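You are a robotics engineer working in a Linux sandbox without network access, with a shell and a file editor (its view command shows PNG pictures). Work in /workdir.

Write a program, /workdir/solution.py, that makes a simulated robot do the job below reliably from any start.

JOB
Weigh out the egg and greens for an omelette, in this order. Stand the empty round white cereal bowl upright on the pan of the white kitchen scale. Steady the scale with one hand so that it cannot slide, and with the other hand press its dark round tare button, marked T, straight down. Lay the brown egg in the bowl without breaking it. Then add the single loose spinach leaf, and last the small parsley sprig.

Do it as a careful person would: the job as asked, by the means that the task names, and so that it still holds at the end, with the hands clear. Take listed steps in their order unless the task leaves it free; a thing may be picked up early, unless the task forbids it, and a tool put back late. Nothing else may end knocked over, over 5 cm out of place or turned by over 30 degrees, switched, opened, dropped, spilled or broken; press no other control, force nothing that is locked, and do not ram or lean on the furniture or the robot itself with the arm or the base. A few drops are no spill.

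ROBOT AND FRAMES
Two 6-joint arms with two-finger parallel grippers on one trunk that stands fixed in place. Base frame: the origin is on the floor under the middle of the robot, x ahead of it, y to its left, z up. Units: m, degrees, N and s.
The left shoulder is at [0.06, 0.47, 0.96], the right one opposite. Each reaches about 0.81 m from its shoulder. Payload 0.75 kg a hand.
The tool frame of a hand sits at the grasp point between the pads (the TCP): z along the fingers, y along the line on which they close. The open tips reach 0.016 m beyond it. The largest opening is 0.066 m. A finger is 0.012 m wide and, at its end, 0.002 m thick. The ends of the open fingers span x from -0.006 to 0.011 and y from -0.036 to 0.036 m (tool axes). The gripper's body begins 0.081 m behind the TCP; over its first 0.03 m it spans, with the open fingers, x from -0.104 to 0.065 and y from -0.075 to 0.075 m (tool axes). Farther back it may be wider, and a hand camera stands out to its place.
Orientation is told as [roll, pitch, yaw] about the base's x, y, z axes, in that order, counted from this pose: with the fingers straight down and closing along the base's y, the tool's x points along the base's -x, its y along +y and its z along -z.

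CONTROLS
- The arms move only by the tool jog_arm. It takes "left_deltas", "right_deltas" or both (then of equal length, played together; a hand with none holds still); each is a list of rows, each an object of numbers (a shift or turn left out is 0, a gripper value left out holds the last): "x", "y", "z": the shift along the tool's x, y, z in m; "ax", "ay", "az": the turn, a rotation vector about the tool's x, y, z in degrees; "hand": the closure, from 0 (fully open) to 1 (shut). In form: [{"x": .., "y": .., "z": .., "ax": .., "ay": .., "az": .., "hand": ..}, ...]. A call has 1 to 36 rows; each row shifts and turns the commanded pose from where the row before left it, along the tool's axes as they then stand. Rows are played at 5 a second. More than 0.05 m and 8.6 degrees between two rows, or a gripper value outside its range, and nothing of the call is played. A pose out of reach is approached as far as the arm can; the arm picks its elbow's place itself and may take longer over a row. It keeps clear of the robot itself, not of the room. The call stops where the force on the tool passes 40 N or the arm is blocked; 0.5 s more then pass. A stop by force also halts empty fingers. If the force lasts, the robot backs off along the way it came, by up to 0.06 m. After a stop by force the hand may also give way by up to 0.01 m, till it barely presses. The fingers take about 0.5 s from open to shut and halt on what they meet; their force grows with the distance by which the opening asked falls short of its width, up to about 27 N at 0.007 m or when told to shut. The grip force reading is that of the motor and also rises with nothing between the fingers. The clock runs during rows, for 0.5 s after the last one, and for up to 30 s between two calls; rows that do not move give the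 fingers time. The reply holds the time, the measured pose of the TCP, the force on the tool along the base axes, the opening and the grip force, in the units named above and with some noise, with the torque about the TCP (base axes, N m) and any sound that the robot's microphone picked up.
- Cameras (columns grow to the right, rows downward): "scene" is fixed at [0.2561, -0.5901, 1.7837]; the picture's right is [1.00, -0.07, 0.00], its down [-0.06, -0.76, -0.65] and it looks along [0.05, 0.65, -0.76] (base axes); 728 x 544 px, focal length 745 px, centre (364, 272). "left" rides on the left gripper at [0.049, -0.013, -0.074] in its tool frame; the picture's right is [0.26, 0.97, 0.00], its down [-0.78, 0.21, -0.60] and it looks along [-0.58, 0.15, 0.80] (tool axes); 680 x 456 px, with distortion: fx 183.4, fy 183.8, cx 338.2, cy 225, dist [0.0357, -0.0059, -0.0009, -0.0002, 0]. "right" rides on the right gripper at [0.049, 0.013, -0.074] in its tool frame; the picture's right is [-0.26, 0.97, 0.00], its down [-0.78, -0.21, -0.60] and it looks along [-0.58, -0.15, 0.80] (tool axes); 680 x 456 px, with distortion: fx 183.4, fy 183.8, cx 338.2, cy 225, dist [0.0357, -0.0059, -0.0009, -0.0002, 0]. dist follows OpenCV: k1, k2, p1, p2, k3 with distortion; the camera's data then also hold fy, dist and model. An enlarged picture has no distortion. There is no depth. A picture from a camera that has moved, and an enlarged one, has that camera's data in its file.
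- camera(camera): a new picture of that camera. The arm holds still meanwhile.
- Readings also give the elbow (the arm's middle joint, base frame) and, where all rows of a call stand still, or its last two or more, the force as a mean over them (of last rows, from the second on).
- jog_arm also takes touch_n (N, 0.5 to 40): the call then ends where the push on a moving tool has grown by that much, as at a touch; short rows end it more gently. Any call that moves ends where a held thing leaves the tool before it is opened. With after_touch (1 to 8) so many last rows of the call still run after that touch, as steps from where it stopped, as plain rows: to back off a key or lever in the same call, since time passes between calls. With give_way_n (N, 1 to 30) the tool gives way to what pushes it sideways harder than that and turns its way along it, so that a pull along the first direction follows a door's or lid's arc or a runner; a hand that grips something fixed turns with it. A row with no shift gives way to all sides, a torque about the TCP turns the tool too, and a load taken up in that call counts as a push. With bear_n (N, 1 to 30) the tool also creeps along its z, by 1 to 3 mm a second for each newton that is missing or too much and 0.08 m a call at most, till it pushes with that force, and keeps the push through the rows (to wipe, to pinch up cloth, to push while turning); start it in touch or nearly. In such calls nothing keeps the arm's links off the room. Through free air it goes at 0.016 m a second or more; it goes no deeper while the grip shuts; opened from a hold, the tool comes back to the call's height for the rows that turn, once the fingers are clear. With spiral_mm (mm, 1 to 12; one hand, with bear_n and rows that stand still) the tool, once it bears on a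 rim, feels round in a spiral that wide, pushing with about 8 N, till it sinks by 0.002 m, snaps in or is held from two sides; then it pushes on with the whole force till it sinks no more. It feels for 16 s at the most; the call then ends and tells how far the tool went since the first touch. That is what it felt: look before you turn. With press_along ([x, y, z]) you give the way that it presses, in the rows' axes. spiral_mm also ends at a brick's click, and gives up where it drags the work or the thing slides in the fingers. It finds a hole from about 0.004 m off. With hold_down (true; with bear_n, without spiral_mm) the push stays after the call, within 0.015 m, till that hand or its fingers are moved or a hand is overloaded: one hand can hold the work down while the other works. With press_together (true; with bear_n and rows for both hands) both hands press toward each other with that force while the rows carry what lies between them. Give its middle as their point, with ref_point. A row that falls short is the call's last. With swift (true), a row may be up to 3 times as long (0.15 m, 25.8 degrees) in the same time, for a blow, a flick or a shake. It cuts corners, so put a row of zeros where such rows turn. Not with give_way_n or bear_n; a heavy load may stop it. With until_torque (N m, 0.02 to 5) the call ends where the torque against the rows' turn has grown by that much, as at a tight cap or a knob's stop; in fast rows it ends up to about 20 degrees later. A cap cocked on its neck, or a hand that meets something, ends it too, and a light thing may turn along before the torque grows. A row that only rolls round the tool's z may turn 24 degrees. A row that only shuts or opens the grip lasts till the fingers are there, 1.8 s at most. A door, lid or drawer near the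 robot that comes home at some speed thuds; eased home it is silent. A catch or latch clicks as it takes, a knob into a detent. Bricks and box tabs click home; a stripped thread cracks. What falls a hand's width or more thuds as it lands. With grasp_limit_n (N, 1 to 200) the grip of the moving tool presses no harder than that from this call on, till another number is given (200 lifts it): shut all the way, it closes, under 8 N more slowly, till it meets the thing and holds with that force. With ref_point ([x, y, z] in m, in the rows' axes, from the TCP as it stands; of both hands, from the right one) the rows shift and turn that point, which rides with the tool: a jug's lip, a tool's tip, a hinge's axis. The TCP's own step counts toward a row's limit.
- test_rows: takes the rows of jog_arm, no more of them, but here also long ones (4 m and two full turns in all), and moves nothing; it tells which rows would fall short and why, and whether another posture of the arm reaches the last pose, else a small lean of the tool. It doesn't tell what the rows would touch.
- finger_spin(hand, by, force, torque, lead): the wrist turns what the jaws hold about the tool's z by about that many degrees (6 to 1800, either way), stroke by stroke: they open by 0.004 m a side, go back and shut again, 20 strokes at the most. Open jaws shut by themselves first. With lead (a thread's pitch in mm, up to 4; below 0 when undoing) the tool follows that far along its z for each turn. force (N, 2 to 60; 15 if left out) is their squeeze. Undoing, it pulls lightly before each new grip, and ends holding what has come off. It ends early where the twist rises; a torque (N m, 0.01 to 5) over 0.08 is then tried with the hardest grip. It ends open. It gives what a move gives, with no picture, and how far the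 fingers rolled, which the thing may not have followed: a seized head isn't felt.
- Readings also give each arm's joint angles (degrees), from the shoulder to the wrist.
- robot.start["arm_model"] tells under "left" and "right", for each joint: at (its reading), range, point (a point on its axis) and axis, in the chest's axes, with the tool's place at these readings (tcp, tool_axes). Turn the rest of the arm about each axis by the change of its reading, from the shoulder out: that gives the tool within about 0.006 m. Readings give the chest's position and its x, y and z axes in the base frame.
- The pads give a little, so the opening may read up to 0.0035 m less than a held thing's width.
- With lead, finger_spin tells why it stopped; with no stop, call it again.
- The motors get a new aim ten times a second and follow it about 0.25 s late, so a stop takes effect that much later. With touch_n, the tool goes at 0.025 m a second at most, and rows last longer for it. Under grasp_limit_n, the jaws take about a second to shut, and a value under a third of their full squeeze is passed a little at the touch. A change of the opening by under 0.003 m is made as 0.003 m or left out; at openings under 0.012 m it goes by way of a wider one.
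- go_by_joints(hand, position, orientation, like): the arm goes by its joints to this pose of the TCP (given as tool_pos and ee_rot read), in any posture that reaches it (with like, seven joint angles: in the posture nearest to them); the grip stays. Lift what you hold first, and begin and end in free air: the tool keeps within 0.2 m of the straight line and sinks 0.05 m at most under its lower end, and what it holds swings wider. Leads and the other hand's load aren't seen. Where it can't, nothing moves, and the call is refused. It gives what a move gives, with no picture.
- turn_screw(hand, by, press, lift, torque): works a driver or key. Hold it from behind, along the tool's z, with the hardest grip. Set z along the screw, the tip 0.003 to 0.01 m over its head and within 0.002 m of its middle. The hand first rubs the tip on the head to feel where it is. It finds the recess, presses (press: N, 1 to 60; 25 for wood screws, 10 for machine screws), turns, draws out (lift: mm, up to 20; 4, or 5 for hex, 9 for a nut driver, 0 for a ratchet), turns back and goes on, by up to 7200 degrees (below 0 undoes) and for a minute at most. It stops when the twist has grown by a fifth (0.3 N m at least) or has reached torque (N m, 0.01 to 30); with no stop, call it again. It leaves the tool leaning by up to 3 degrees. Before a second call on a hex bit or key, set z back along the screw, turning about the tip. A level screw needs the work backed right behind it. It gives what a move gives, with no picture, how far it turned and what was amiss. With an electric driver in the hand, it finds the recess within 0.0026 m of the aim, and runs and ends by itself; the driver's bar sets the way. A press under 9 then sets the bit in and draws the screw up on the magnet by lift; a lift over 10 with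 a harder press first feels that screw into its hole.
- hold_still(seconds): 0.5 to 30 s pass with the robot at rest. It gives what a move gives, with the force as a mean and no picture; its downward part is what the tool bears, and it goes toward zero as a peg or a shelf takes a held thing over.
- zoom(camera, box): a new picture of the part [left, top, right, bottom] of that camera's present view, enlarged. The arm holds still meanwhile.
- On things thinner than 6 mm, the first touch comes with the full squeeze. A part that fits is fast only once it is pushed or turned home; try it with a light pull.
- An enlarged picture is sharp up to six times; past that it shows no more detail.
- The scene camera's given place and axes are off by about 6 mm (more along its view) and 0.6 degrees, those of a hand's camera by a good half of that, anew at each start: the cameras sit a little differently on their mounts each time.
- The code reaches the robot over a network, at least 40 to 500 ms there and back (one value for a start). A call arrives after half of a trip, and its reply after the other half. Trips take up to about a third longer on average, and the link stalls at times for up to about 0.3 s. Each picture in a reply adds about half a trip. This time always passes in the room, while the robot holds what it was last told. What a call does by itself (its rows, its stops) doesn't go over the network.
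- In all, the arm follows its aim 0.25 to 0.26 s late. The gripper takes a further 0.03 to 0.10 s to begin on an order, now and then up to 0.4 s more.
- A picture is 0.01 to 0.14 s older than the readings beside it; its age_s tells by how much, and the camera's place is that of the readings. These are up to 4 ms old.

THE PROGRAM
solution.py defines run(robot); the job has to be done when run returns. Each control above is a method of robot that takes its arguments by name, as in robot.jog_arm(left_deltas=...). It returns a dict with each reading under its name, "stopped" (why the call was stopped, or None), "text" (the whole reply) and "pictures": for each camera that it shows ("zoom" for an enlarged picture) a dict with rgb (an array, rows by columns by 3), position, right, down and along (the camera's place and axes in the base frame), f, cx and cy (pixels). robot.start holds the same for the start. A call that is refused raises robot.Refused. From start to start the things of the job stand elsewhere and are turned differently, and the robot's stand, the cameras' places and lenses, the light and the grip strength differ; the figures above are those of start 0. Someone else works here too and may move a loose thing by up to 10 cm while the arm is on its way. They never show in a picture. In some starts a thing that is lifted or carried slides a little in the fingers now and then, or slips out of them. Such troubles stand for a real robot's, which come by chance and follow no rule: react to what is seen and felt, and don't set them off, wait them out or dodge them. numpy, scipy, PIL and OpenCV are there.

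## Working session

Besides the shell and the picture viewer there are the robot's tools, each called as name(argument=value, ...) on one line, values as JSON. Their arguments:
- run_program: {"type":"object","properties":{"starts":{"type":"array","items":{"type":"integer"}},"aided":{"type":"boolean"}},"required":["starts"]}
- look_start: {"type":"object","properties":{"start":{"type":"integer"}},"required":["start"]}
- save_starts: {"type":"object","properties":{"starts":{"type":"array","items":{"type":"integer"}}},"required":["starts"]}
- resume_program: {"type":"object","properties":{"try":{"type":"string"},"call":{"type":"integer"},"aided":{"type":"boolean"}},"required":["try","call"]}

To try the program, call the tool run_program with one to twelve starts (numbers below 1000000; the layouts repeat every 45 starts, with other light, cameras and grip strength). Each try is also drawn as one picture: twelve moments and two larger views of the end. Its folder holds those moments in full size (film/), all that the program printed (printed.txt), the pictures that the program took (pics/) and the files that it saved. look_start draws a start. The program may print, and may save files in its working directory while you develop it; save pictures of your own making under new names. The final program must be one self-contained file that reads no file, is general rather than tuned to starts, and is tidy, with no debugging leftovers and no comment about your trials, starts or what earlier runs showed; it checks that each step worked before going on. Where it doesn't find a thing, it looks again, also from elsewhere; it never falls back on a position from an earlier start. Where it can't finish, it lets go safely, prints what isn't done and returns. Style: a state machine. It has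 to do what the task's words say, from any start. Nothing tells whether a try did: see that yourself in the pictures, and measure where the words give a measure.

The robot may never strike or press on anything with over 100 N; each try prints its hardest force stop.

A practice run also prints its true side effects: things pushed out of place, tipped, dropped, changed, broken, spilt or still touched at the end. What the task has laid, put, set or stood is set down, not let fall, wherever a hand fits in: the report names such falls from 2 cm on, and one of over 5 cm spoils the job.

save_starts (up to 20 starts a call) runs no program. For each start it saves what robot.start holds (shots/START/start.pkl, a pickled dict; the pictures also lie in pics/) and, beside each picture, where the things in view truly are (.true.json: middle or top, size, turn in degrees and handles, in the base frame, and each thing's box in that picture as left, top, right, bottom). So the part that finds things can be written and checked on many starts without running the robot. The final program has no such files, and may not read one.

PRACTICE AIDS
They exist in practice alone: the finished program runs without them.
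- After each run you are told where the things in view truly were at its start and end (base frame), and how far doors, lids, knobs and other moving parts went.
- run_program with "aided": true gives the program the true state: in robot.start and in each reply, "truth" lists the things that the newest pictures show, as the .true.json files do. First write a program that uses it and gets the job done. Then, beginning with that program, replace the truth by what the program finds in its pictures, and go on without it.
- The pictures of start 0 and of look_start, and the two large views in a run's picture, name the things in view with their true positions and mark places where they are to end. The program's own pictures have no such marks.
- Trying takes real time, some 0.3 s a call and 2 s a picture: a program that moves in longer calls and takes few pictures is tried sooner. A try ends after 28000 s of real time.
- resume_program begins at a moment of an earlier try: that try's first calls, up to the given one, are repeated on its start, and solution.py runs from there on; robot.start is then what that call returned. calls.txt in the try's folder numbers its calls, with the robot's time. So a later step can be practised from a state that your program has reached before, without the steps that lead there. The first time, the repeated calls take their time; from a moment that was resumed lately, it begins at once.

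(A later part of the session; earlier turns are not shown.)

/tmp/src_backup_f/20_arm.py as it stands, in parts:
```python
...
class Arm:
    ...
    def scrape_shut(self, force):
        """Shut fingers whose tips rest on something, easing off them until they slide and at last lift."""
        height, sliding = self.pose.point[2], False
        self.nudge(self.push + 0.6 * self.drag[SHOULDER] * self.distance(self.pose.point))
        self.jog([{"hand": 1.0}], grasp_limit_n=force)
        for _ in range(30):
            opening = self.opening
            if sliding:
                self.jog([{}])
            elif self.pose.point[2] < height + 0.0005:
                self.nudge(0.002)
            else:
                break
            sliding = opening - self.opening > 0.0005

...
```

```bash
cd /workdir; cat src/00_head.py src/30_plan.py
```

```text
"""Weigh out an egg, a spinach leaf and a parsley sprig in a tared bowl.

The scene camera finds the things. Each arm is calibrated against the scale with its own camera,
which then guides every grasp. A state machine works through the steps and checks each of them.
Lengths are in metres and angles in radians unless a name says otherwise.
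"""
from dataclasses import dataclass, replace
from enum import Enum, auto
from functools import lru_cache, partial
from itertools import chain, product

import cv2
import numpy as np
from scipy import ndimage
from scipy.optimize import least_squares
from scipy.spatial import ConvexHull
from scipy.spatial.distance import cdist
from scipy.spatial.transform import Rotation

# ---------------------------------------------------------------- the things

COUNTER = 0.900
WORK_AREA = np.array([[0.17, -0.52], [0.74, 0.56]])

SCALE_TOP = COUNTER + 0.018
SCALE_HALF = np.array([0.110, 0.085])
SCALE_SLAB = 0.0058
# Places on the scale's face: u runs from its middle toward the display, v toward the button's side.
PAN = np.array([-0.018, 0.0])
PAN_HALF = np.array([0.070, 0.073])
BUTTON = np.array([0.0865, 0.055])
BUTTON_RADIUS = 0.009
BUTTON_TOP = SCALE_TOP + 0.003
DISPLAY = np.array([0.087, 0.0])
DISPLAY_HALF = np.array([0.012, 0.030])

BOWL_HEIGHT = 0.068
RIM_RADIUS = 0.074
FOOT_RADIUS = 0.030
BOWL_FLOOR = 0.008
# The middle of the bowl's wall as radius and height above the foot, from the floor to the rim.
BOWL_WALL = np.array([[0.0, 0.0045], [0.030, 0.0045], [0.039, 0.010], [0.050, 0.019], [0.060, 0.0295],
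                      [0.066, 0.040], [0.070, 0.052], [0.073, 0.065]])
WALL_HALF = 0.0035


@dataclass(frozen=True)
class Food:
    name: str
    middle: float        # height of its middle over what it lies on
    half_height: float
    heaped: float        # how high over the bowl's floor it comes to lie on what is there before it
    area: float          # as seen from above
    bite: float          # how far the fingertips reach past its middle
    squeeze: float       # N
    turn_cost: float     # of gripping it a radian off square
    lean_cost: float     # of the fingers leaning by a radian
    tilt_cost: float     # of one fingertip standing a radian higher than the other
    grips: tuple         # where along its longer side it may be taken


EGG = Food("egg", 0.020, 0.021, 0.0, 0.00178, 0.012, 8.0, 1.6, 4.0, 12.0, (0.0,))
SPINACH = Food("spinach leaf", 0.005, 0.004, 0.016, 0.00165, 0.003, 2.5, 12.0, 45.0, 200.0, (0.0,))
PARSLEY = Food("parsley sprig", 0.019, 0.015, 0.024, 0.00190, 0.013, 4.5, 4.0, 4.0, 15.0,
               (-0.024, -0.016, -0.008, 0.0, 0.008, 0.016, 0.024))
FOODS = (EGG, SPINACH, PARSLEY)

# ---------------------------------------------------------------- the robot

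SHOULDERS = {"left": np.array([0.06, 0.47, 0.96]), "right": np.array([0.06, -0.47, 0.96])}
SHOULDER, ELBOW, PITCH = 1, 2, 4
UPPER_ARM = np.array([0.06, 0.0, 0.30])
FOREARM = 0.30
HAND = 0.20
TIP = 0.016
TIP_MIDDLE = 0.0025
TIP_HALF_WIDTH = 0.006
FULL_OPENING = 0.066
FULL_SQUEEZE = 200.0
CAMERA = np.array([0.049, 0.0, -0.074])
FINGERS_DOWN = np.diag([-1.0, 1.0, -1.0])

# ---------------------------------------------------------------- geometry

UP = np.array([0.0, 0.0, 1.0])


def rot_x(angle):
    c, s = np.cos(angle), np.sin(angle)
    return np.array([[1.0, 0.0, 0.0], [0.0, c, -s], [0.0, s, c]])


def rot_y(angle):
    c, s = np.cos(angle), np.sin(angle)
    return np.array([[c, 0.0, s], [0.0, 1.0, 0.0], [-s, 0.0, c]])


def rot_z(angle):
    c, s = np.cos(angle), np.sin(angle)
    return np.array([[c, -s, 0.0], [s, c, 0.0], [0.0, 0.0, 1.0]])


def turn(vector):
    return Rotation.from_rotvec(vector).as_matrix()


def turn_of(matrix):
    return Rotation.from_matrix(matrix).as_rotvec()


def heading(angle):
    return np.stack([np.cos(angle), np.sin(angle)], -1)


def bearing(vector):
    return np.arctan2(vector[1], vector[0])


def wrap(angle):
    return (angle + np.pi) % (2 * np.pi) - np.pi


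def at(xy, z):
    """The point or points xy at height z."""
    xy = np.asarray(xy, float)[..., :2]
    return np.concatenate([xy, np.broadcast_to(z, xy.shape[:-1])[..., None]], -1)


def norm(vector):
    return np.linalg.norm(vector, axis=-1)


def degrees(low, high, step):
    """Angles from low to high degrees, in radians."""
    return np.radians(np.arange(low, high + step / 2, step))


def rings(*radii, count=8):
    """The origin and points on circles about it."""
    spokes = heading(np.arange(count) * 2 * np.pi / count)
    return np.vstack([np.zeros((1, 2))] + [radius * spokes for radius in radii])


def closure(opening):
    return float(np.clip(1 - opening / FULL_OPENING, 0, 1))


class Setback(Exception):
    """A step did not go as planned."""


# ---------------------------------------------------------------- room for the hand

# Rail, motor, camera and wrist of the gripper, in tool axes.
GRIPPER_BOXES = (((-0.030, -0.075, -0.101), (0.030, 0.075, -0.073)),
                 ((-0.115, -0.027, -0.134), (-0.050, 0.027, -0.083)),
                 ((0.038, -0.030, -0.094), (0.065, 0.030, -0.069)),
                 ((-0.030, -0.030, -0.230), (0.030, 0.030, -0.110)))
ROOMY = 0.012
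RELAY_COST = 6.0
WORST_COST = 40.0


def box_surface(low, high, spacing):
    ticks = [np.linspace(a, b, int(np.ceil((b - a) / spacing)) + 1) for a, b in zip(low, high)]
    points = np.stack(np.meshgrid(*ticks), -1).reshape(-1, len(low))
    return points[np.any((points == low) | (points == high), 1)]


@lru_cache(maxsize=None)
def gripper_surface(opening_mm, spacing=0.007):
    """Points on the gripper, in tool axes."""
    parts = [box_surface(low, high, 1.3 * spacing) for low, high in GRIPPER_BOXES]
    for back in np.arange(0.0, 0.086, 0.7 * spacing):
        middle = np.interp(back, [0.0, 0.06], [TIP_MIDDLE, 0.0])
        half = np.interp(back, [0.0, 0.03, 0.06], [TIP_HALF_WIDTH, 0.016, 0.028])
        thick = np.interp(back, [0.0, 0.02, 0.046, 0.06], [0.003, 0.011, 0.022, 0.026])
        section = box_surface((middle - half, 0.0), (middle + half, thick), spacing) + [0.0, opening_mm / 2000]
        parts += [at(section * [1, side], TIP - back) for side in (-1, 1)]
    return np.vstack(parts)


@lru_cache(maxsize=None)
def wall_distances():
    """Distance from the bowl's wall for each millimetre of radius and height."""
    wall = np.vstack([np.linspace(a, b, 12) for a, b in zip(BOWL_WALL, BOWL_WALL[1:])])
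    grid = np.stack(np.meshgrid(*[np.arange(140) * 0.001] * 2, indexing="ij"), -1)
    return norm(grid[:, :, None] - wall).min(-1) - WALL_HALF


def bowl_balls(foot):
    spokes = heading(degrees(0, 345, 15))
    return np.vstack([np.c_[foot + at(radius * spokes, z), np.full(len(spokes), 0.005)] for radius, z in BOWL_WALL[1:]])


def arm_balls(arm, pose, opening=0.0):
    """Balls that cover an arm's gripper and forearm at the pose, with room to spare."""
    elbow, wrist, _ = arm_points(arm.side, arm.joints_for(pose))
    hand = pose.carry(gripper_surface(round(1000 * opening), 0.022))
    return np.vstack([np.c_[hand, np.full(len(hand), 0.02)], np.c_[np.linspace(wrist, elbow, 8), np.full(8, 0.06)]])


def in_hand(pose, balls):
    return np.c_[pose.local(balls[:, :3]), balls[:, 3]]


def lowest_tip(axes):
    """The point of the shut fingertips, in tool axes, that first meets a level surface."""
    corners = np.array([[TIP_MIDDLE + x * TIP_HALF_WIDTH, y * 0.002, TIP] for x, y in product((-1, 1), repeat=2)])
    heights = corners @ axes[2]
    return np.average(corners, 0, np.exp((heights.min() - heights) / 0.0007))


@dataclass
class Room:
    """What stands on the counter.

    The fingertips may touch whatever is no higher than floor. The bowl counts as larger by berth.
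    """
    scale: Scale
    bowl: np.ndarray
    balls: np.ndarray
    floor: float = COUNTER
    berth: float = 0.0

    def also(self, balls):
        return replace(self, balls=np.vstack([self.balls, balls]))

    def distance(self, points, tips=False):
        beyond = np.concatenate([np.abs(self.scale.local(points)) - SCALE_HALF, points[..., 2:] - SCALE_TOP], -1)
        scale = norm(np.maximum(beyond, 0)) + np.minimum(beyond.max(-1), 0)
        distance = np.minimum(points[..., 2] - COUNTER + tips, scale + tips * (self.floor >= SCALE_TOP))
        if self.bowl is not None:
            offset = points - self.bowl
            radius, height = np.clip(np.rint([1000 * norm(offset[..., :2]), 1000 * offset[..., 2]]), 0, 139).astype(int)
            distance = np.minimum(distance, wall_distances()[radius, height] - self.berth)
        if len(self.balls):
            flat = points.reshape(-1, 3)
            gaps = (cdist(flat, self.balls[:, :3]) - self.balls[:, 3]).min(1)
            distance = np.minimum(distance, gaps.reshape(distance.shape))
        return distance

    def gap(self, balls, tips=False):
        return np.min(self.distance(balls[..., :3], tips) - balls[..., 3], -1)

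    def clearance(self, pose, opening, touching=True):
        local = gripper_surface(round(1000 * opening), 0.007 if touching else 0.012)
        points = pose.carry(local)
        top = max(SCALE_TOP + BOWL_HEIGHT, np.max(self.balls[:, 2] + self.balls[:, 3], initial=0.0))
        near = points[:, 2] < top + 0.04
        return np.min(self.distance(points[near], touching & (local[near, 2] > TIP - 0.025)), initial=0.04)

    def crowding(self, pose, opening):
        """The cost of coming down to the pose so near to other things."""
        least = ROOMY
        for height in (0.0, 0.02, 0.045):
            least = min(least, self.clearance(pose.shifted(height * UP), opening))
            if least < 0.001:
                return np.inf
        return ((ROOMY - least) / 0.005) ** 2


# ---------------------------------------------------------------- choosing poses

@dataclass
class Choice:
    """A pose for an arm, the opening with which it goes there, and what speaks against it."""
    cost: float
    arm: Arm = None
    pose: Pose = None
    opening: float = 0.0
    detail: object = None

    def __bool__(self):
        return bool(self.cost < WORST_COST)


def cheapest(choices):
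    return min(choices, key=lambda choice: choice.cost, default=Choice(np.inf))


def strain(arm, points, axes, laden=False):
    """The cost of stretching the arm to the poses."""
    stretch = norm(points - HAND * axes[..., 2] - arm.shoulder - arm.shift)
    easy, unit, most = (0.555, 0.011, 0.587) if laden else (0.56, 0.02, 0.605)
    return np.where(stretch < most, (np.maximum(stretch - easy, 0) / unit) ** 2.5, np.inf)


def choose(arm, room, points, axes, costs, openings, further=None, laden=False):
    """The cheapest pose that the arm reaches with room for its hand; its detail is its index."""
    costs = costs + strain(arm, points, axes, laden)
    openings = np.broadcast_to(openings, costs.shape)
    best = Choice(WORST_COST)
    for k in np.argsort(costs):
        if costs[k] >= best.cost - 0.05:
            break
        pose = Pose(points[k], axes[k])
        if not arm.reaches(pose):
            continue
        cost = costs[k] + room.crowding(pose, openings[k])
        if further and cost < best.cost:
            cost += further(k, pose)
        if cost < best.cost:
            best = Choice(cost, arm, pose, float(openings[k]), k)
    return best


def stances(outward, spins, leans, swerves=(0.0,)):
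    """Tool axes that lean about the bearing outward and are spun about the fingers; and their three angles."""
    angles = [(spin, lean, swerve) for spin, lean, swerve in product(spins, leans, swerves) if lean or not swerve]
    axes = [tool_axes(outward + swerve + spin, lean, outward + swerve) for spin, lean, swerve in angles]
    return np.array(axes), *np.transpose(angles)


def plan_touch(arm, room, points, costs, lean_scale, grain, further=None):
    """A pose in which the shut fingertips come down on one of the points; its detail is that one's index."""
    axes, spins, leans, swerves = stances(arm.outward(points[0]), degrees(-120, 120, 30 * grain),
                                          degrees(0, 56, 4 * grain), degrees(-60, 60, 15 * grain))
    tips = np.array([a @ lowest_tip(a) for a in axes])
    costs = np.add.outer(costs, (leans / lean_scale) ** 2 + 0.15 * spins ** 2 + 0.3 * swerves ** 2)
    best = choose(arm, replace(room, floor=SCALE_TOP, berth=0.004), (points[:, None] - tips).reshape(-1, 3),
                  np.tile(axes, (len(points), 1, 1)), costs.ravel(), 0.0, further)
    return replace(best, detail=best.detail // len(axes)) if best else best


# Places on the scale's casing, off its pan, for the steadying hand; and what speaks against each.
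STEADY_PLACES = np.array([[0.090, -0.064], [0.072, -0.068], [-0.105, 0.052], [-0.105, -0.052], [-0.105, 0.0]])
STEADY_COSTS = np.array([0.0, 0.3, 3.0, 3.0, 3.5])


def plan_press(arm, room):
    return plan_touch(arm, room, at(room.scale.place(BUTTON), BUTTON_TOP)[None], np.zeros(1), np.radians(16), 1)


def plan_tare(arms, room, steady_costs):
    """The pressing arm's pose, with the steadying arm's as its detail."""
    places = at(room.scale.place(STEADY_PLACES), SCALE_TOP)
    plans = []
    for presser, holder in (arms, arms[::-1]):
        press = plan_press(presser, room)
        if press.cost < cheapest(plans).cost and press:
            beside = room.also(arm_balls(presser, press.pose))
            steady = plan_touch(holder, beside, places, steady_costs, np.radians(35), 2)
            plans.append(replace(press, cost=press.cost + steady.cost, detail=steady))
    return cheapest(plans)


def plan_food_grasp(arm, room, food, seen, bias=0.0):
    """A grasp across the food; its detail is the width that the fingers should find."""
    options, middle = [], seen.xy
    if food is SPINACH:
        # The leaf's edges give the best hold a little toward its stalk.
        spread = (seen.outline - middle) @ heading(seen.angle)
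        middle = middle + np.clip(spread.min() + spread.max(), -0.0045, 0.0045) * heading(seen.angle)
    offsets = seen.outline - middle
    tilts = [tilt for tilt in degrees(-24, 24, 8) if food.tilt_cost * tilt ** 2 < 5]
    for swing, place in product(degrees(-90, 80, 10), food.grips):
        along, across = heading(seen.angle + swing), heading(seen.angle + swing + np.pi / 2)
        strip = offsets[np.abs(offsets @ along - place) < 0.009] @ across
        cost = food.turn_cost * swing ** 2 + (place / 0.025) ** 2
        if len(strip) < 20 or np.ptp(strip) > 0.058 or cost > 8:
            continue
        width = np.ptp(strip)
        grip = at(middle + place * along + (strip.min() + strip.max()) / 2 * across, seen.floor + food.middle)
        cost += (max(width - 0.043, 0) / 0.008) ** 2 + (max(0.026 - width, 0) / 0.005) ** 2
        for facing in (seen.angle + swing, seen.angle + swing + np.pi):
            spin = wrap(facing - arm.outward(seen.xy))
            for lean, tilt in product(degrees(-45, 45, 7.5), tilts):
                axes = rot_z(facing) @ rot_x(tilt + bias) @ rot_y(-lean) @ FINGERS_DOWN
                if food is SPINACH:
                    # Only the lowest part of the fingertips gets hold of the leaf's edge.
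                    point = at(grip, seen.floor) - axes @ lowest_tip(axes) - 0.006 * at(axes[:, 2], 0.0)
                else:
                    point = grip - axes @ [TIP_MIDDLE, 0.0, TIP - food.bite]
                opening = min(width + 0.022, FULL_OPENING)
                tip_drop = axes[2] @ [TIP_MIDDLE, 0.0, TIP] - np.abs(axes[2, :2]) @ [TIP_HALF_WIDTH, opening / 2]
                point[2] = max(point[2], seen.floor + 0.001 - tip_drop)
                leaning = min(food.lean_cost * lean ** 2, 12 + 4 * lean ** 2)
                awkward = leaning + food.tilt_cost * tilt ** 2 + 0.05 * spin ** 4
                options.append((point, axes, cost + awkward, opening, width))
    if not options:
        return Choice(np.inf)
    points, axes, costs, openings, widths = map(np.array, zip(*options))
    best = choose(arm, replace(room, floor=seen.floor), points, axes, costs, openings)
    return replace(best, detail=widths[best.detail]) if best else best


RIM_GRIP = np.array([0.0693, 0.053])
RIM_LEAN = np.radians(16)
RIM_SAG = np.radians(6)
RIM_OPENING = 0.042


def rim_pose(arm, foot, inward, lean):
    """Fingers astride the bowl's wall, at the place from which its middle lies toward the bearing inward."""
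    sideways = -np.pi / 2 if arm.side == "left" else np.pi / 2
    axes = tool_axes(inward + sideways, lean, inward)
    return Pose(foot + at(-RIM_GRIP[0] * heading(inward), RIM_GRIP[1]) - TIP_MIDDLE * axes[:, 0], axes)


def plan_rim(arm, room, feet, costs, lean, further=None):
    """A hold on the rim of the bowl standing at one of the feet; its detail is that foot."""
    swerves = degrees(-60, 60, 15)
    poses = [rim_pose(arm, foot, arm.outward(foot) + swerve, lean) for foot in feet for swerve in swerves]
    best = choose(arm, replace(room, bowl=None), np.array([pose.point for pose in poses]),
                  np.array([pose.axes for pose in poses]), np.add.outer(costs, swerves ** 2).ravel(), RIM_OPENING,
                  further and (lambda k, _: further(k // len(swerves))), laden=True)
    return replace(best, detail=feet[best.detail // len(swerves)]) if best else best


def plan_release(arm, room, food, load, opening):
    """Where in the bowl to let go of the food, whose balls load gives in tool axes: as low as it goes."""
    outward = arm.outward(room.bowl)
    axes, spins, leans, _ = stances(outward, degrees(-150, 150, 30), degrees(0, 54, 6))
    offsets = (rings(0.006, 0.011, 0.016) if food is EGG else rings(0.010, 0.020, 0.030)) @ rot_z(outward)[:2, :2].T
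    middle = np.average(load[:, :3], 0, load[:, 3] ** 2)
    middles = np.repeat(room.bowl + at(offsets, BOWL_HEIGHT + 0.05), len(axes), 0)
    axes = np.tile(axes, (len(offsets), 1, 1))
    costs = np.tile(2 * leans ** 2 + 0.1 * spins ** 2, len(offsets))
    near = np.isfinite(strain(arm, at(middles, room.bowl[2] + 0.02) - axes @ middle, axes))
    middles, axes, costs = middles[near], axes[near], costs[near]
    if not len(costs):
        return Choice(np.inf)
    spread = np.einsum("nij,bj->nbi", axes, load[:, :3] - middle)
    inside = replace(room, balls=room.balls[norm(room.balls[:, :2] - room.bowl[:2]) < RIM_RADIUS])
    for _ in range(10):
        middles[:, 2] -= np.maximum((inside.distance(middles[:, None] + spread) - load[:, 3]).min(1), 0)
    if food is EGG:
        # At the far side of the bowl's floor, where it leaves room for the greens.
        costs = costs + np.minimum((norm(middles[:, :2] - room.bowl[:2] - 0.016 * heading(outward)) / 0.009) ** 2, 3.0)
    lifts = np.array([0.0, 0.003, 0.007] if food is EGG else [0.0, 0.005, 0.010, 0.016])
    middles = (middles + lifts[:, None, None] * UP).reshape(-1, 3)
    axes, costs = np.tile(axes, (len(lifts), 1, 1)), np.add.outer(300 * lifts, costs).ravel()
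    height = np.maximum(middles[:, 2] - room.bowl[2] - BOWL_FLOOR - food.middle, 0)
    costs += (height / (0.005 if food is EGG else 0.011)) ** 2
    return choose(arm, room, middles - axes @ middle, axes, costs, opening)


def reach_cost(arm, bowl):
    """Roughly what it costs the arm to lay something in the bowl; far out, its leaning hand meets the rim."""
    distance = arm.distance(bowl)
    return (max(distance - 0.565, 0) / 0.03) ** 2 + (max(distance - 0.622, 0) / 0.008) ** 2


def plan_bowl_on_pan(arm, arms, room, foods):
    """The bowl on the pan, as near its middle as reaching it, the button and its inside allows."""
    offsets = rings(0.011, 0.022, 0.033, count=12)
    feet = at(room.scale.place(PAN) + offsets, SCALE_TOP)
    costs = (norm(offsets) / 0.012) ** 2 + 12 * (norm(offsets) > 0.025)
    for k, foot in enumerate(feet):
        handed_on = RELAY_COST + min(reach_cost(other, foot) for other in arms)
        for seen in foods:
            direct = min(reach_cost(other, foot) + (max(other.distance(seen.xy) - 0.57, 0) / 0.04) ** 2
                         for other in arms)
            costs[k] += 0.6 * min(direct, handed_on)

    @lru_cache(maxsize=None)
    def pressing(k):
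        return min(min(plan_press(other, replace(room, bowl=feet[k])).cost for other in arms), 20)

    return plan_rim(arm, room, feet, costs - costs.min(), RIM_LEAN + RIM_SAG, pressing)


def taring_cost(arms, room, foods):
    """What it will cost to tare the scale once the bowl stands on it."""
    bowl = cheapest(plan_bowl_on_pan(arm, arms, room, foods) for arm in arms)
    tare = bowl and plan_tare(arms, replace(room, bowl=bowl.detail), STEADY_COSTS)
    return min(tare.cost, WORST_COST)


def spots_within(hull, margin):
    grid = np.stack(np.meshgrid(np.arange(*WORK_AREA[:, 0], 0.015), np.arange(-0.25, 0.25, 0.015)), -1).reshape(-1, 2)
    return grid[np.all(grid @ hull.equations[:, :2].T + hull.equations[:, 2] < -margin, 1)]


def plan_bowl_relay(giver, taker, room, hull):
    """A place on the counter or the scale from which the other arm can take the bowl on."""
    spots = spots_within(hull, FOOT_RADIUS)
    on_scale = np.all(np.abs(room.scale.local(spots) - PAN) < PAN_HALF - FOOT_RADIUS + 0.006, 1)
    feet, costs = [], []
    for foot in at(spots, np.where(on_scale, SCALE_TOP, COUNTER))[taker.distance(spots) < 0.69]:
        gap = replace(room, bowl=None, floor=foot[2]).gap(bowl_balls(foot), True)
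        if gap > 0.004:
            feet.append(foot)
            costs.append((max(0.02 - gap, 0) / 0.008) ** 2)
    if not feet:
        return Choice(np.inf)

    @lru_cache(maxsize=None)
    def taking(k):
        # The bowl may come to stand a little farther off than planned.
        foot = feet[k] + at(0.008 * heading(taker.outward(feet[k])), 0.0)
        return plan_rim(taker, room, foot[None], np.zeros(1), RIM_LEAN).cost

    return plan_rim(giver, room, np.array(feet), np.array(costs), RIM_LEAN + RIM_SAG, taking)


def plan_food_relay(grasp, taker, room, food, seen, hull):
    """A place on the counter from which the other arm can take the food on; its detail is the food lying there."""
    options = []
    for xy, angle in product(spots_within(hull, 0.022), degrees(-150, 180, 30)):
        far = max(taker.distance(xy) - 0.55, 0)
        if far < 0.13 and grasp.arm.distance(xy) < 0.7:
            askew = np.sin(seen.angle + angle - taker.outward(xy)) ** 2
            cost = food.lean_cost * (far / 0.15) ** 2 + 15 * far * askew * food.turn_cost + 0.1 * angle ** 2
            point = at(xy, COUNTER) + rot_z(angle) @ (grasp.pose.point - at(seen.xy, seen.floor))
            options.append((point, rot_z(angle) @ grasp.pose.axes, cost, np.r_[xy, angle]))
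    if not options:
        return Choice(np.inf)
    points, axes, costs, places = map(np.array, zip(*options))

    def laid(k):
        return seen.moved(places[k, :2], places[k, 2], COUNTER)

    def hemmed_in(k, _):
        gap = room.gap(laid(k).balls, True)
        return (max(0.03 - gap, 0) / 0.012) ** 2 if gap > 0.005 else np.inf

    best = choose(grasp.arm, room, points, axes, costs, grasp.opening, hemmed_in)
    if not best:
        return best
    taken = plan_food_grasp(taker, room, food, laid(best.detail))
    return replace(best, cost=0.5 * best.cost + taken.cost, detail=laid(best.detail))


# ---------------------------------------------------------------- bringing the button within reach

# How far the scale may be shifted and turned from where it stood.
SCALE_LEEWAY = np.array([0.043, np.radians(25)])
# How far from the scale's middle the counter's friction acts on it.
SCALE_FOOTING = 0.094


def displacement(before, after):
    return np.r_[after.xy - before.xy, wrap(after.angle - before.angle)]


def leeway_used(shoved):
    return np.max([norm(shoved[:2]), abs(shoved[2])] / SCALE_LEEWAY)


def plan_shove(arms, room, foods, shoved):
    """The push on the scale's side after which it is easiest to tare; its detail is the fingertips' way."""
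    things = room.balls if room.bowl is None else np.vstack([room.balls, bowl_balls(room.bowl)])
    plans = []
    for place, outward in zip(*box_edges(np.zeros(2), SCALE_HALF, 0.028, 0.055)):
        curl, scale = (place[1] * outward[0] - place[0] * outward[1]) / SCALE_FOOTING ** 2, room.scale
        while leeway_used(shoved + displacement(room.scale, scale)) < 1:
            scale = Scale(scale.place(-0.001 * outward), scale.angle + 0.001 * curl)
        if scale is room.scale or np.any(np.all(np.abs(scale.local(things)) < SCALE_HALF + 0.015, 1)):
            continue
        after = replace(room, scale=scale)
        start = at(room.scale.place(place + 0.016 * outward), COUNTER + 0.005)
        way = at(scale.place(place), start[2]) - start

        def ending(arm, _, pose):
            pose = pose.shifted(way)
            return strain(arm, pose.point, pose.axes) + replace(after, floor=SCALE_TOP).crowding(pose, 0.0)

        push = cheapest(plan_touch(arm, room, start[None], np.zeros(1), np.radians(35), 2, partial(ending, arm))
                        for arm in arms)
        if push:
            plans.append(replace(push, cost=0.3 * push.cost + taring_cost(arms, after, foods), detail=way))
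            trace("shove", place, scale, dev_say(push), plans[-1].cost)
    return cheapest(plans)


# ---------------------------------------------------------------- ways through the air

def travel(arm, end, room, load=None, opening=None, step=0.028):
    """Take the arm to the joint position end, rising over whatever is in the way of its hand or its load."""
    leaving, arriving = arm.folded(arm.joints), arm.folded(end)[::-1]
    if norm(end - arm.joints) < np.radians(6):
        leaving, arriving = [arm.joints], [end]
    way = np.linspace(leaving[-1], arriving[0], 17)
    heights = np.array([arm.pose_at(joints).point[2] for joints in way])
    lifts = np.maximum(np.linspace(heights[0], heights[-1], len(way)) - heights, 0)
    width = max(arm.opening, opening or 0.0)

    def free(joints):
        pose = arm.pose_at(joints)
        return (room.clearance(pose, width, False) > 0.024
                and (load is None or room.gap(np.c_[pose.carry(load[:, :3]), load[:, 3]]) > 0.028))

    for k, joints in enumerate(way):
        while lifts[k] < 0.16 and not free(arm.raised(joints, lifts[k])):
            lifts[k] += 0.01
    lifts = ndimage.uniform_filter1d(ndimage.maximum_filter1d(lifts, 5), 3)
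    middle = [way[0]] + [arm.raised(joints, lift) for joints, lift in zip(way, lifts)] + [way[-1]]
    legs = list(zip(leaving, leaving[1:])) + [middle] + list(zip(arriving, arriving[1:]))
    arm.follow([joints for leg in legs for joints in arm.paced(leg, step)], opening)
```

```bash
cd /workdir; cat dev/leaf.py; python3 dev/leaf.py 048 2>&1 | head -80
```

```text
import sys,glob,re
for d in sorted(glob.glob('/workdir/runs/%s*'%sys.argv[1])):
    L=open(d+'/log.txt').read().splitlines()
    blocks=[];cur=None
    for l in L:
        if l.startswith('====='):
            cur=[l]; blocks.append(cur)
        elif cur is not None: cur.append(l)
    for k,b in enumerate(blocks):
        if b[0].startswith('===== PICK spinach'):
            g=[l for l in b if l.startswith('grasp')][-1]
            out=[]
            for l in b:
                m=re.match(r'  jog \w+ \S+ (\d+) \[\s*(\S+)\s+(\S+)\s+(\S+?)\s*\].* o (\S+)',l)
                if m and float(m[4])<0.9245: out.append('%.1f/%.0f'%(float(m[4])*1000-900,float(m[5])*1000))
                if l.startswith('at grasp'): out.append('G')
            ok = not any('SETBACK' in l for l in b+blocks[k+1])
            print(d[-10:], 'OK  ' if ok else 'FAIL', re.search(r'lean.*roll \S+',g)[0], ' '.join(out))
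8_start106 OK   lean 0 L 0.408 roll -46 20.7/64 16.8/64 16.8/64 16.6/63 G 16.8/64 17.0/40 17.0/39 17.0/39 17.1/39 17.2/39
8_start106 OK   lean 0 L 0.554 roll 33 24.2/62 18.9/62 18.8/63 18.9/63 G 18.8/62 18.8/52 18.8/42 18.9/40 18.9/40 18.8/40 18.7/40 19.8/40
48_start13 FAIL lean 0 L 0.490 roll -2 21.3/63 17.5/63 17.4/63 17.3/63 G 17.4/63 18.4/40
48_start13 FAIL lean 0 L 0.490 roll -0 20.0/63 17.4/63 17.3/63 G 17.4/63 18.1/39
48_start13 FAIL lean 2 L 0.490 roll -1 24.1/62 18.1/62 18.1/62 17.9/62 G 18.1/62 18.3/38 18.4/39
48_start13 FAIL lean 2 L 0.489 roll -3 20.6/62 18.1/62 18.0/62 18.0/62 G 18.1/62 18.2/39 18.2/39 18.7/39
48_start13 OK   lean 0 L 0.490 roll 3 24.3/63 19.9/63 17.5/63 17.5/63 17.4/63 G 17.5/63 17.4/40 17.5/40 17.5/40 17.5/40 17.9/40 18.4/40
8_start202 OK   lean 0 L 0.458 roll -11 22.7/63 17.3/63 15.8/63 15.7/63 15.6/63 G 15.5/63 15.5/40 15.5/40 15.5/40 15.7/40 15.9/40 16.4/40
8_start234 OK   lean 0 L 0.502 roll -72 20.5/62 17.2/62 17.2/62 17.2/62 G 17.1/61 17.6/40 17.7/40 17.8/40
8_start237 OK   lean 0 L 0.454 roll -6 22.6/62 18.6/62 15.7/62 15.7/62 15.7/62 15.7/62 G 15.7/62 15.8/39 15.8/39 15.8/39 15.9/39 15.7/39 15.9/39 15.9/39 16.0/39 18.3/39
8_start237 OK   lean 8 L 0.557 roll 5 20.0/63 19.4/63 17.8/63 17.7/62 17.7/62 G 17.8/63 17.7/39 17.8/39 18.9/39
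8_start238 FAIL lean 8 L 0.487 roll -3 21.8/66 18.0/66 17.3/66 17.2/66 G 17.4/66 17.7/40 17.9/40
8_start238 OK   lean 8 L 0.488 roll -0 18.8/62 17.2/62 17.2/62 17.1/62 G 17.2/62 17.2/41 17.3/39 17.2/39 17.2/39 17.3/39 17.3/39 17.3/39 17.5/39 17.7/39
8_start239 OK   lean 0 L 0.510 roll -24 22.6/62 19.1/62 16.0/62 15.1/62 15.0/62 G 15.0/62 15.4/39 15.4/39 15.5/39
48_start58 OK   lean 8 L 0.477 roll -3 24.0/66 18.5/66 17.9/66 17.8/66 G 18.0/66 18.0/40 18.0/40 18.0/40 18.2/40 18.5/40
```

```bash
cd /workdir; cp -r src /tmp/src_backup_g; sed -i 's/self.nudge(self.push + 0.6 \* self.drag/self.nudge(self.push + 0.25 * self.drag/' src/20_arm.py; grep -n "0.25 \* self.drag" src/20_arm.py; python3 build.py
```

```text
248:        self.nudge(self.push + 0.25 * self.drag[SHOULDER] * self.distance(self.pose.point))
built 2042 lines
```

run_program(starts=[13,238,103,148,193,58,234,239], aided=true)

```text
start 13: the program ran to its end; ended at 314 s after 200 calls; force stops 0; side effects: none; picture: runs/049_start13/film.png
truly, at the start (base frame, m): cereal bowl middle [0.45, 0.202, 0.934], turned -7.0 degrees; kitchen scale pan top [0.471, -0.048, 0.918], turned 180.0 degrees; kitchen scale middle [0.471, -0.03, 0.909], turned 180.0 degrees; kitchen scale tare button middle [0.416, 0.056, 0.919], slid to -0.0 (shut 0.0, open 0.002); egg middle [0.299, -0.203, 0.919], turned -22.0 degrees; spinach leaf middle [0.318, -0.077, 0.904], turned -102.0 degrees; parsley sprig middle [0.296, 0.261, 0.921], turned 171.0 degrees; top right island drawer middle [0.477, 0.07, 0.779], slid to 0.0 (shut 0.0, open 0.475)
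truly, at the end (base frame, m): cereal bowl middle [0.476, -0.055, 0.952], turned -23.0 degrees; kitchen scale pan top [0.471, -0.048, 0.918], turned -180.0 degrees; kitchen scale middle [0.471, -0.03, 0.909], turned -180.0 degrees; kitchen scale tare button middle [0.416, 0.056, 0.919], slid to -0.0 (shut 0.0, open 0.002); egg middle [0.487, -0.043, 0.945], turned -50.0 degrees; spinach leaf middle [0.462, -0.064, 0.952], turned -126.0 degrees; parsley sprig middle [0.486, -0.072, 0.973], turned 4.0 degrees; square dinner plate middle [0.659, 0.503, 0.914], turned -83.0 degrees
truly, parts that move: kitchen scale tare button slides from 0 (shut) to 2 (open) mm: -0 at the start, -0 to 2 on the way, -0 at the end; top right island drawer slides from 0 (shut) to 475 (open) mm: 0 at the start, 0 to 0 on the way, 0 at the end; dial turns from 0 (shut) to 355 (open) degrees: 0 at the start, 0 to 0 on the way, 0 at the end; second right island drawer slides from 0 (shut) to 475 (open) mm: 0 at the start, 0 to 0 on the way, 0 at the end; third right island drawer slides from 0 (shut) to 475 (open) mm: 0 at the start, 0 to 0 on the way, 0 at the end
While adding the parsley sprig: it slipped from the fingers.
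All done.

start 238: the program ran to its end; ended at 290 s after 187 calls; force stops 0; side effects: none; picture: runs/049_start238/film.png
truly, at the start (base frame, m): cereal bowl middle [0.45, 0.202, 0.934], turned -7.0 degrees; kitchen scale pan top [0.471, -0.048, 0.918], turned 180.0 degrees; kitchen scale middle [0.471, -0.03, 0.909], turned 180.0 degrees; kitchen scale tare button middle [0.416, 0.056, 0.919], slid to -0.0 (shut 0.0, open 0.002); egg middle [0.299, -0.203, 0.919], turned -22.0 degrees; spinach leaf middle [0.318, -0.077, 0.904], turned -102.0 degrees; parsley sprig middle [0.296, 0.261, 0.921], turned 171.0 degrees; top right island drawer middle [0.477, 0.07, 0.779], slid to 0.0 (shut 0.0, open 0.475)
truly, at the end (base frame, m): cereal bowl middle [0.467, -0.058, 0.952], turned -23.0 degrees; kitchen scale pan top [0.471, -0.048, 0.918], turned -180.0 degrees; kitchen scale middle [0.471, -0.03, 0.909], turned -180.0 degrees; kitchen scale tare button middle [0.416, 0.056, 0.919], slid to -0.0 (shut 0.0, open 0.002); egg middle [0.474, -0.045, 0.945], turned -50.0 degrees; spinach leaf middle [0.446, -0.067, 0.952], turned -125.0 degrees; parsley sprig middle [0.458, -0.092, 0.989], turned -125.0 degrees; square dinner plate middle [0.659, 0.503, 0.914], turned -83.0 degrees
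truly, parts that move: kitchen scale tare button slides from 0 (shut) to 2 (open) mm: -0 at the start, -0 to 2 on the way, -0 at the end; top right island drawer slides from 0 (shut) to 475 (open) mm: 0 at the start, 0 to 0 on the way, 0 at the end; dial turns from 0 (shut) to 355 (open) degrees: 0 at the start, 0 to 0 on the way, 0 at the end; second right island drawer slides from 0 (shut) to 475 (open) mm: 0 at the start, 0 to 0 on the way, 0 at the end; third right island drawer slides from 0 (shut) to 475 (open) mm: 0 at the start, 0 to 0 on the way, 0 at the end
While adding the parsley sprig: the left arm was stopped in row 4 (left hand): the held thing left the tool.
All done.

start 103: the program ran to its end; ended at 244 s after 161 calls; force stops 0; side effects: none; picture: runs/049_start103/film.png
truly, at the start (base frame, m): cereal bowl middle [0.45, 0.202, 0.934], turned -7.0 degrees; kitchen scale pan top [0.471, -0.048, 0.918], turned 180.0 degrees; kitchen scale middle [0.471, -0.03, 0.909], turned 180.0 degrees; kitchen scale tare button middle [0.416, 0.056, 0.919], slid to -0.0 (shut 0.0, open 0.002); egg middle [0.299, -0.203, 0.919], turned -22.0 degrees; spinach leaf middle [0.318, -0.077, 0.904], turned -102.0 degrees; parsley sprig middle [0.296, 0.261, 0.921], turned 171.0 degrees; top right island drawer middle [0.477, 0.07, 0.779], slid to 0.0 (shut 0.0, open 0.475)
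truly, at the end (base frame, m): cereal bowl middle [0.467, -0.057, 0.952], turned -23.0 degrees; kitchen scale pan top [0.471, -0.048, 0.918], turned -180.0 degrees; kitchen scale middle [0.471, -0.03, 0.909], turned -180.0 degrees; kitchen scale tare button middle [0.416, 0.056, 0.919], slid to -0.0 (shut 0.0, open 0.002); egg middle [0.476, -0.049, 0.945], turned -47.0 degrees; spinach leaf middle [0.446, -0.048, 0.946], turned -74.0 degrees; parsley sprig middle [0.448, -0.046, 0.975], turned -145.0 degrees; square dinner plate middle [0.659, 0.503, 0.914], turned -83.0 degrees; china garlic spoon middle [0.585, 0.695, 0.916], turned -59.0 degrees
truly, parts that move: kitchen scale tare button slides from 0 (shut) to 2 (open) mm: -0 at the start, -0 to 2 on the way, -0 at the end; top right island drawer slides from 0 (shut) to 475 (open) mm: 0 at the start, 0 to 0 on the way, 0 at the end; dial turns from 0 (shut) to 355 (open) degrees: 0 at the start, 0 to 0 on the way, 0 at the end; second right island drawer slides from 0 (shut) to 475 (open) mm: 0 at the start, 0 to 0 on the way, 0 at the end; third right island drawer slides from 0 (shut) to 475 (open) mm: 0 at the start, 0 to 0 on the way, 0 at the end
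All done.

start 148: the program ran to its end; ended at 260 s after 157 calls; force stops 0; side effects: none; picture: runs/049_start148/film.png
truly, at the start (base frame, m): cereal bowl middle [0.45, 0.202, 0.934], turned -7.0 degrees; kitchen scale pan top [0.471, -0.048, 0.918], turned 180.0 degrees; kitchen scale middle [0.471, -0.03, 0.909], turned 180.0 degrees; kitchen scale tare button middle [0.416, 0.056, 0.919], slid to -0.0 (shut 0.0, open 0.002); egg middle [0.299, -0.203, 0.919], turned -22.0 degrees; spinach leaf middle [0.318, -0.077, 0.904], turned -102.0 degrees; parsley sprig middle [0.296, 0.261, 0.921], turned 171.0 degrees; top right island drawer middle [0.477, 0.07, 0.779], slid to 0.0 (shut 0.0, open 0.475)
truly, at the end (base frame, m): cereal bowl middle [0.478, -0.055, 0.952], turned -22.0 degrees; kitchen scale middle [0.471, -0.03, 0.909], turned -180.0 degrees; kitchen scale tare button middle [0.416, 0.056, 0.919], slid to -0.0 (shut 0.0, open 0.002); egg middle [0.49, -0.043, 0.945], turned -51.0 degrees; spinach leaf middle [0.452, -0.058, 0.948], turned -99.0 degrees; parsley sprig middle [0.473, -0.09, 0.99], turned -136.0 degrees; square dinner plate middle [0.659, 0.503, 0.914], turned -83.0 degrees
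truly, parts that move: kitchen scale tare button slides from 0 (shut) to 2 (open) mm: -0 at the start, -0 to 2 on the way, -0 at the end; top right island drawer slides from 0 (shut) to 475 (open) mm: 0 at the start, 0 to 0 on the way, 0 at the end; dial turns from 0 (shut) to 355 (open) degrees: 0 at the start, 0 to 0 on the way, 0 at the end
All done.

start 193: the program ran to its end; ended at 333 s after 268 calls; force stops 0; side effects: none; picture: runs/049_start193/film.png
truly, at the start (base frame, m): cereal bowl middle [0.45, 0.202, 0.934], turned -7.0 degrees; kitchen scale pan top [0.471, -0.048, 0.918], turned 180.0 degrees; kitchen scale middle [0.471, -0.03, 0.909], turned 180.0 degrees; kitchen scale tare button middle [0.416, 0.056, 0.919], slid to -0.0 (shut 0.0, open 0.002); egg middle [0.299, -0.203, 0.919], turned -22.0 degrees; spinach leaf middle [0.318, -0.077, 0.904], turned -102.0 degrees; parsley sprig middle [0.296, 0.261, 0.921], turned 171.0 degrees; top right island drawer middle [0.477, 0.07, 0.779], slid to 0.0 (shut 0.0, open 0.475)
truly, at the end (base frame, m): cereal bowl middle [0.478, -0.05, 0.952], turned -22.0 degrees; kitchen scale pan top [0.471, -0.048, 0.918], turned 180.0 degrees; kitchen scale middle [0.471, -0.03, 0.909], turned 180.0 degrees; kitchen scale tare button middle [0.416, 0.056, 0.919], slid to -0.0 (shut 0.0, open 0.002); egg middle [0.484, -0.042, 0.945], turned -47.0 degrees; spinach leaf middle [0.365, -0.076, 0.904], turned -101.0 degrees; parsley sprig middle [0.296, 0.261, 0.921], turned 171.0 degrees; square dinner plate middle [0.659, 0.503, 0.914], turned -83.0 degrees
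truly, parts that move: kitchen scale tare button slides from 0 (shut) to 2 (open) mm: -0 at the start, -0 to 2 on the way, -0 at the end; top right island drawer slides from 0 (shut) to 475 (open) mm: 0 at the start, 0 to 0 on the way, 0 at the end; dial turns from 0 (shut) to 355 (open) degrees: 0 at the start, 0 to 0 on the way, 0 at the end
While adding the spinach leaf: the right arm was stopped in row 4 (right hand): the held thing left the tool.
While adding the spinach leaf: the right arm was stopped in row 4 (right hand): the held thing left the tool.
While adding the spinach leaf: the right arm was stopped in row 4 (right hand): the held thing left the tool.
While adding the spinach leaf: the right arm was stopped in row 4 (right hand): the held thing left the tool.
While adding the spinach leaf: the right arm was stopped in row 4 (right hand): the held thing left the tool.
While adding the spinach leaf: the right arm was stopped in row 11 (right hand): the held thing left the tool.
While adding the spinach leaf: no arm reaches both it and its place.
While adding the spinach leaf: no arm reaches both it and its place.
While adding the spinach leaf: no arm reaches both it and its place.
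While adding the spinach leaf: no arm reaches both it and its place.
While adding the spinach leaf: no arm reaches both it and its place.
While adding the spinach leaf: no arm reaches both it and its place.
Not done: adding the spinach leaf; adding the parsley sprig.

start 58: the program ran to its end; ended at 276 s after 162 calls; force stops 0; side effects: none; picture: runs/049_start58/film.png
truly, at the start (base frame, m): cereal bowl middle [0.45, 0.202, 0.934], turned -7.0 degrees; kitchen scale pan top [0.471, -0.048, 0.918], turned 180.0 degrees; kitchen scale middle [0.471, -0.03, 0.909], turned 180.0 degrees; kitchen scale tare button middle [0.416, 0.056, 0.919], slid to -0.0 (shut 0.0, open 0.002); egg middle [0.299, -0.203, 0.919], turned -22.0 degrees; spinach leaf middle [0.318, -0.078, 0.904], turned -102.0 degrees; parsley sprig middle [0.296, 0.261, 0.921], turned 171.0 degrees
truly, at the end (base frame, m): cereal bowl middle [0.47, -0.058, 0.952], turned -22.0 degrees; kitchen scale pan top [0.471, -0.048, 0.918], turned -180.0 degrees; kitchen scale middle [0.471, -0.03, 0.909], turned -180.0 degrees; kitchen scale tare button middle [0.416, 0.056, 0.919], slid to -0.0 (shut 0.0, open 0.002); egg middle [0.48, -0.045, 0.945], turned -53.0 degrees; spinach leaf middle [0.448, -0.066, 0.95], turned -112.0 degrees; parsley sprig middle [0.461, -0.091, 0.986], turned -129.0 degrees; square dinner plate middle [0.659, 0.502, 0.914], turned -83.0 degrees
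truly, parts that move: kitchen scale tare button slides from 0 (shut) to 2 (open) mm: -0 at the start, -0 to 2 on the way, -0 at the end; top right island drawer slides from 0 (shut) to 475 (open) mm: 0 at the start, 0 to 0 on the way, 0 at the end; dial turns from 0 (shut) to 355 (open) degrees: 0 at the start, 0 to 0 on the way, 0 at the end
All done.

start 234: the program ran to its end; ended at 317 s after 189 calls; force stops 0; side effects: none; picture: runs/049_start234/film.png
truly, at the start (base frame, m): cereal bowl middle [0.394, 0.254, 0.934], turned -56.0 degrees; kitchen scale pan top [0.518, -0.06, 0.918], turned -90.0 degrees; kitchen scale middle [0.5, -0.06, 0.909], turned -90.0 degrees; kitchen scale tare button middle [0.414, -0.115, 0.919], slid to -0.0 (shut 0.0, open 0.002); egg middle [0.469, -0.254, 0.919], turned -112.0 degrees; spinach leaf middle [0.479, -0.221, 0.904], turned 105.0 degrees; parsley sprig middle [0.324, 0.065, 0.921], turned 107.0 degrees
truly, at the end (base frame, m): cereal bowl middle [0.519, -0.066, 0.952], turned -78.0 degrees; kitchen scale pan top [0.518, -0.06, 0.918], turned -90.0 degrees; kitchen scale middle [0.5, -0.06, 0.909], turned -90.0 degrees; kitchen scale tare button middle [0.414, -0.115, 0.919], slid to -0.0 (shut 0.0, open 0.002); egg middle [0.529, -0.059, 0.945], turned -51.0 degrees; spinach leaf middle [0.503, -0.076, 0.952], turned 52.0 degrees; parsley sprig middle [0.526, -0.089, 0.975], turned -12.0 degrees; china garlic spoon middle [0.635, 0.595, 0.916], turned -59.0 degrees
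truly, parts that move: kitchen scale tare button slides from 0 (shut) to 2 (open) mm: -0 at the start, -0 to 2 on the way, -0 at the end; top right island drawer slides from 0 (shut) to 475 (open) mm: 0 at the start, 0 to 0 on the way, 0 at the end; second right island drawer slides from 0 (shut) to 475 (open) mm: 0 at the start, 0 to 0 on the way, 0 at the end; dial turns from 0 (shut) to 355 (open) degrees: 0 at the start, 0 to 0 on the way, 0 at the end
All done.

start 239: the program ran to its end; ended at 238 s after 157 calls; force stops 0; side effects: none; picture: runs/049_start239/film.png
truly, at the start (base frame, m): cereal bowl middle [0.357, 0.302, 0.934], turned -149.0 degrees; kitchen scale pan top [0.476, 0.008, 0.918], turned -90.0 degrees; kitchen scale middle [0.458, 0.008, 0.909], turned -90.0 degrees; kitchen scale tare button middle [0.372, -0.048, 0.919], slid to -0.0 (shut 0.0, open 0.002); egg middle [0.401, -0.177, 0.919], turned -111.0 degrees; spinach leaf middle [0.427, -0.144, 0.904], turned 70.0 degrees; parsley sprig middle [0.297, 0.131, 0.921], turned -89.0 degrees; top right island drawer middle [0.477, 0.02, 0.779], slid to 0.0 (shut 0.0, open 0.475)
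truly, at the end (base frame, m): cereal bowl middle [0.479, -0.009, 0.952], turned -171.0 degrees; kitchen scale pan top [0.476, 0.008, 0.918], turned -90.0 degrees; kitchen scale middle [0.458, 0.008, 0.909], turned -90.0 degrees; kitchen scale tare button middle [0.372, -0.048, 0.919], slid to -0.0 (shut 0.0, open 0.002); egg middle [0.49, 0.006, 0.945], turned -76.0 degrees; spinach leaf middle [0.482, -0.023, 0.943], turned 17.0 degrees; parsley sprig middle [0.471, -0.052, 0.979], turned -165.0 degrees; square dinner plate middle [0.659, 0.452, 0.914], turned -83.0 degrees; china salt spoon middle [0.636, 0.669, 0.916], turned -57.0 degrees
truly, parts that move: kitchen scale tare button slides from 0 (shut) to 2 (open) mm: -0 at the start, -0 to 2 on the way, -0 at the end; top right island drawer slides from 0 (shut) to 475 (open) mm: 0 at the start, 0 to 0 on the way, 0 at the end; second right island drawer slides from 0 (shut) to 475 (open) mm: 0 at the start, 0 to 0 on the way, 0 at the end; dial turns from 0 (shut) to 355 (open) degrees: 0 at the start, 0 to 0 on the way, 0 at the end
All done.
```

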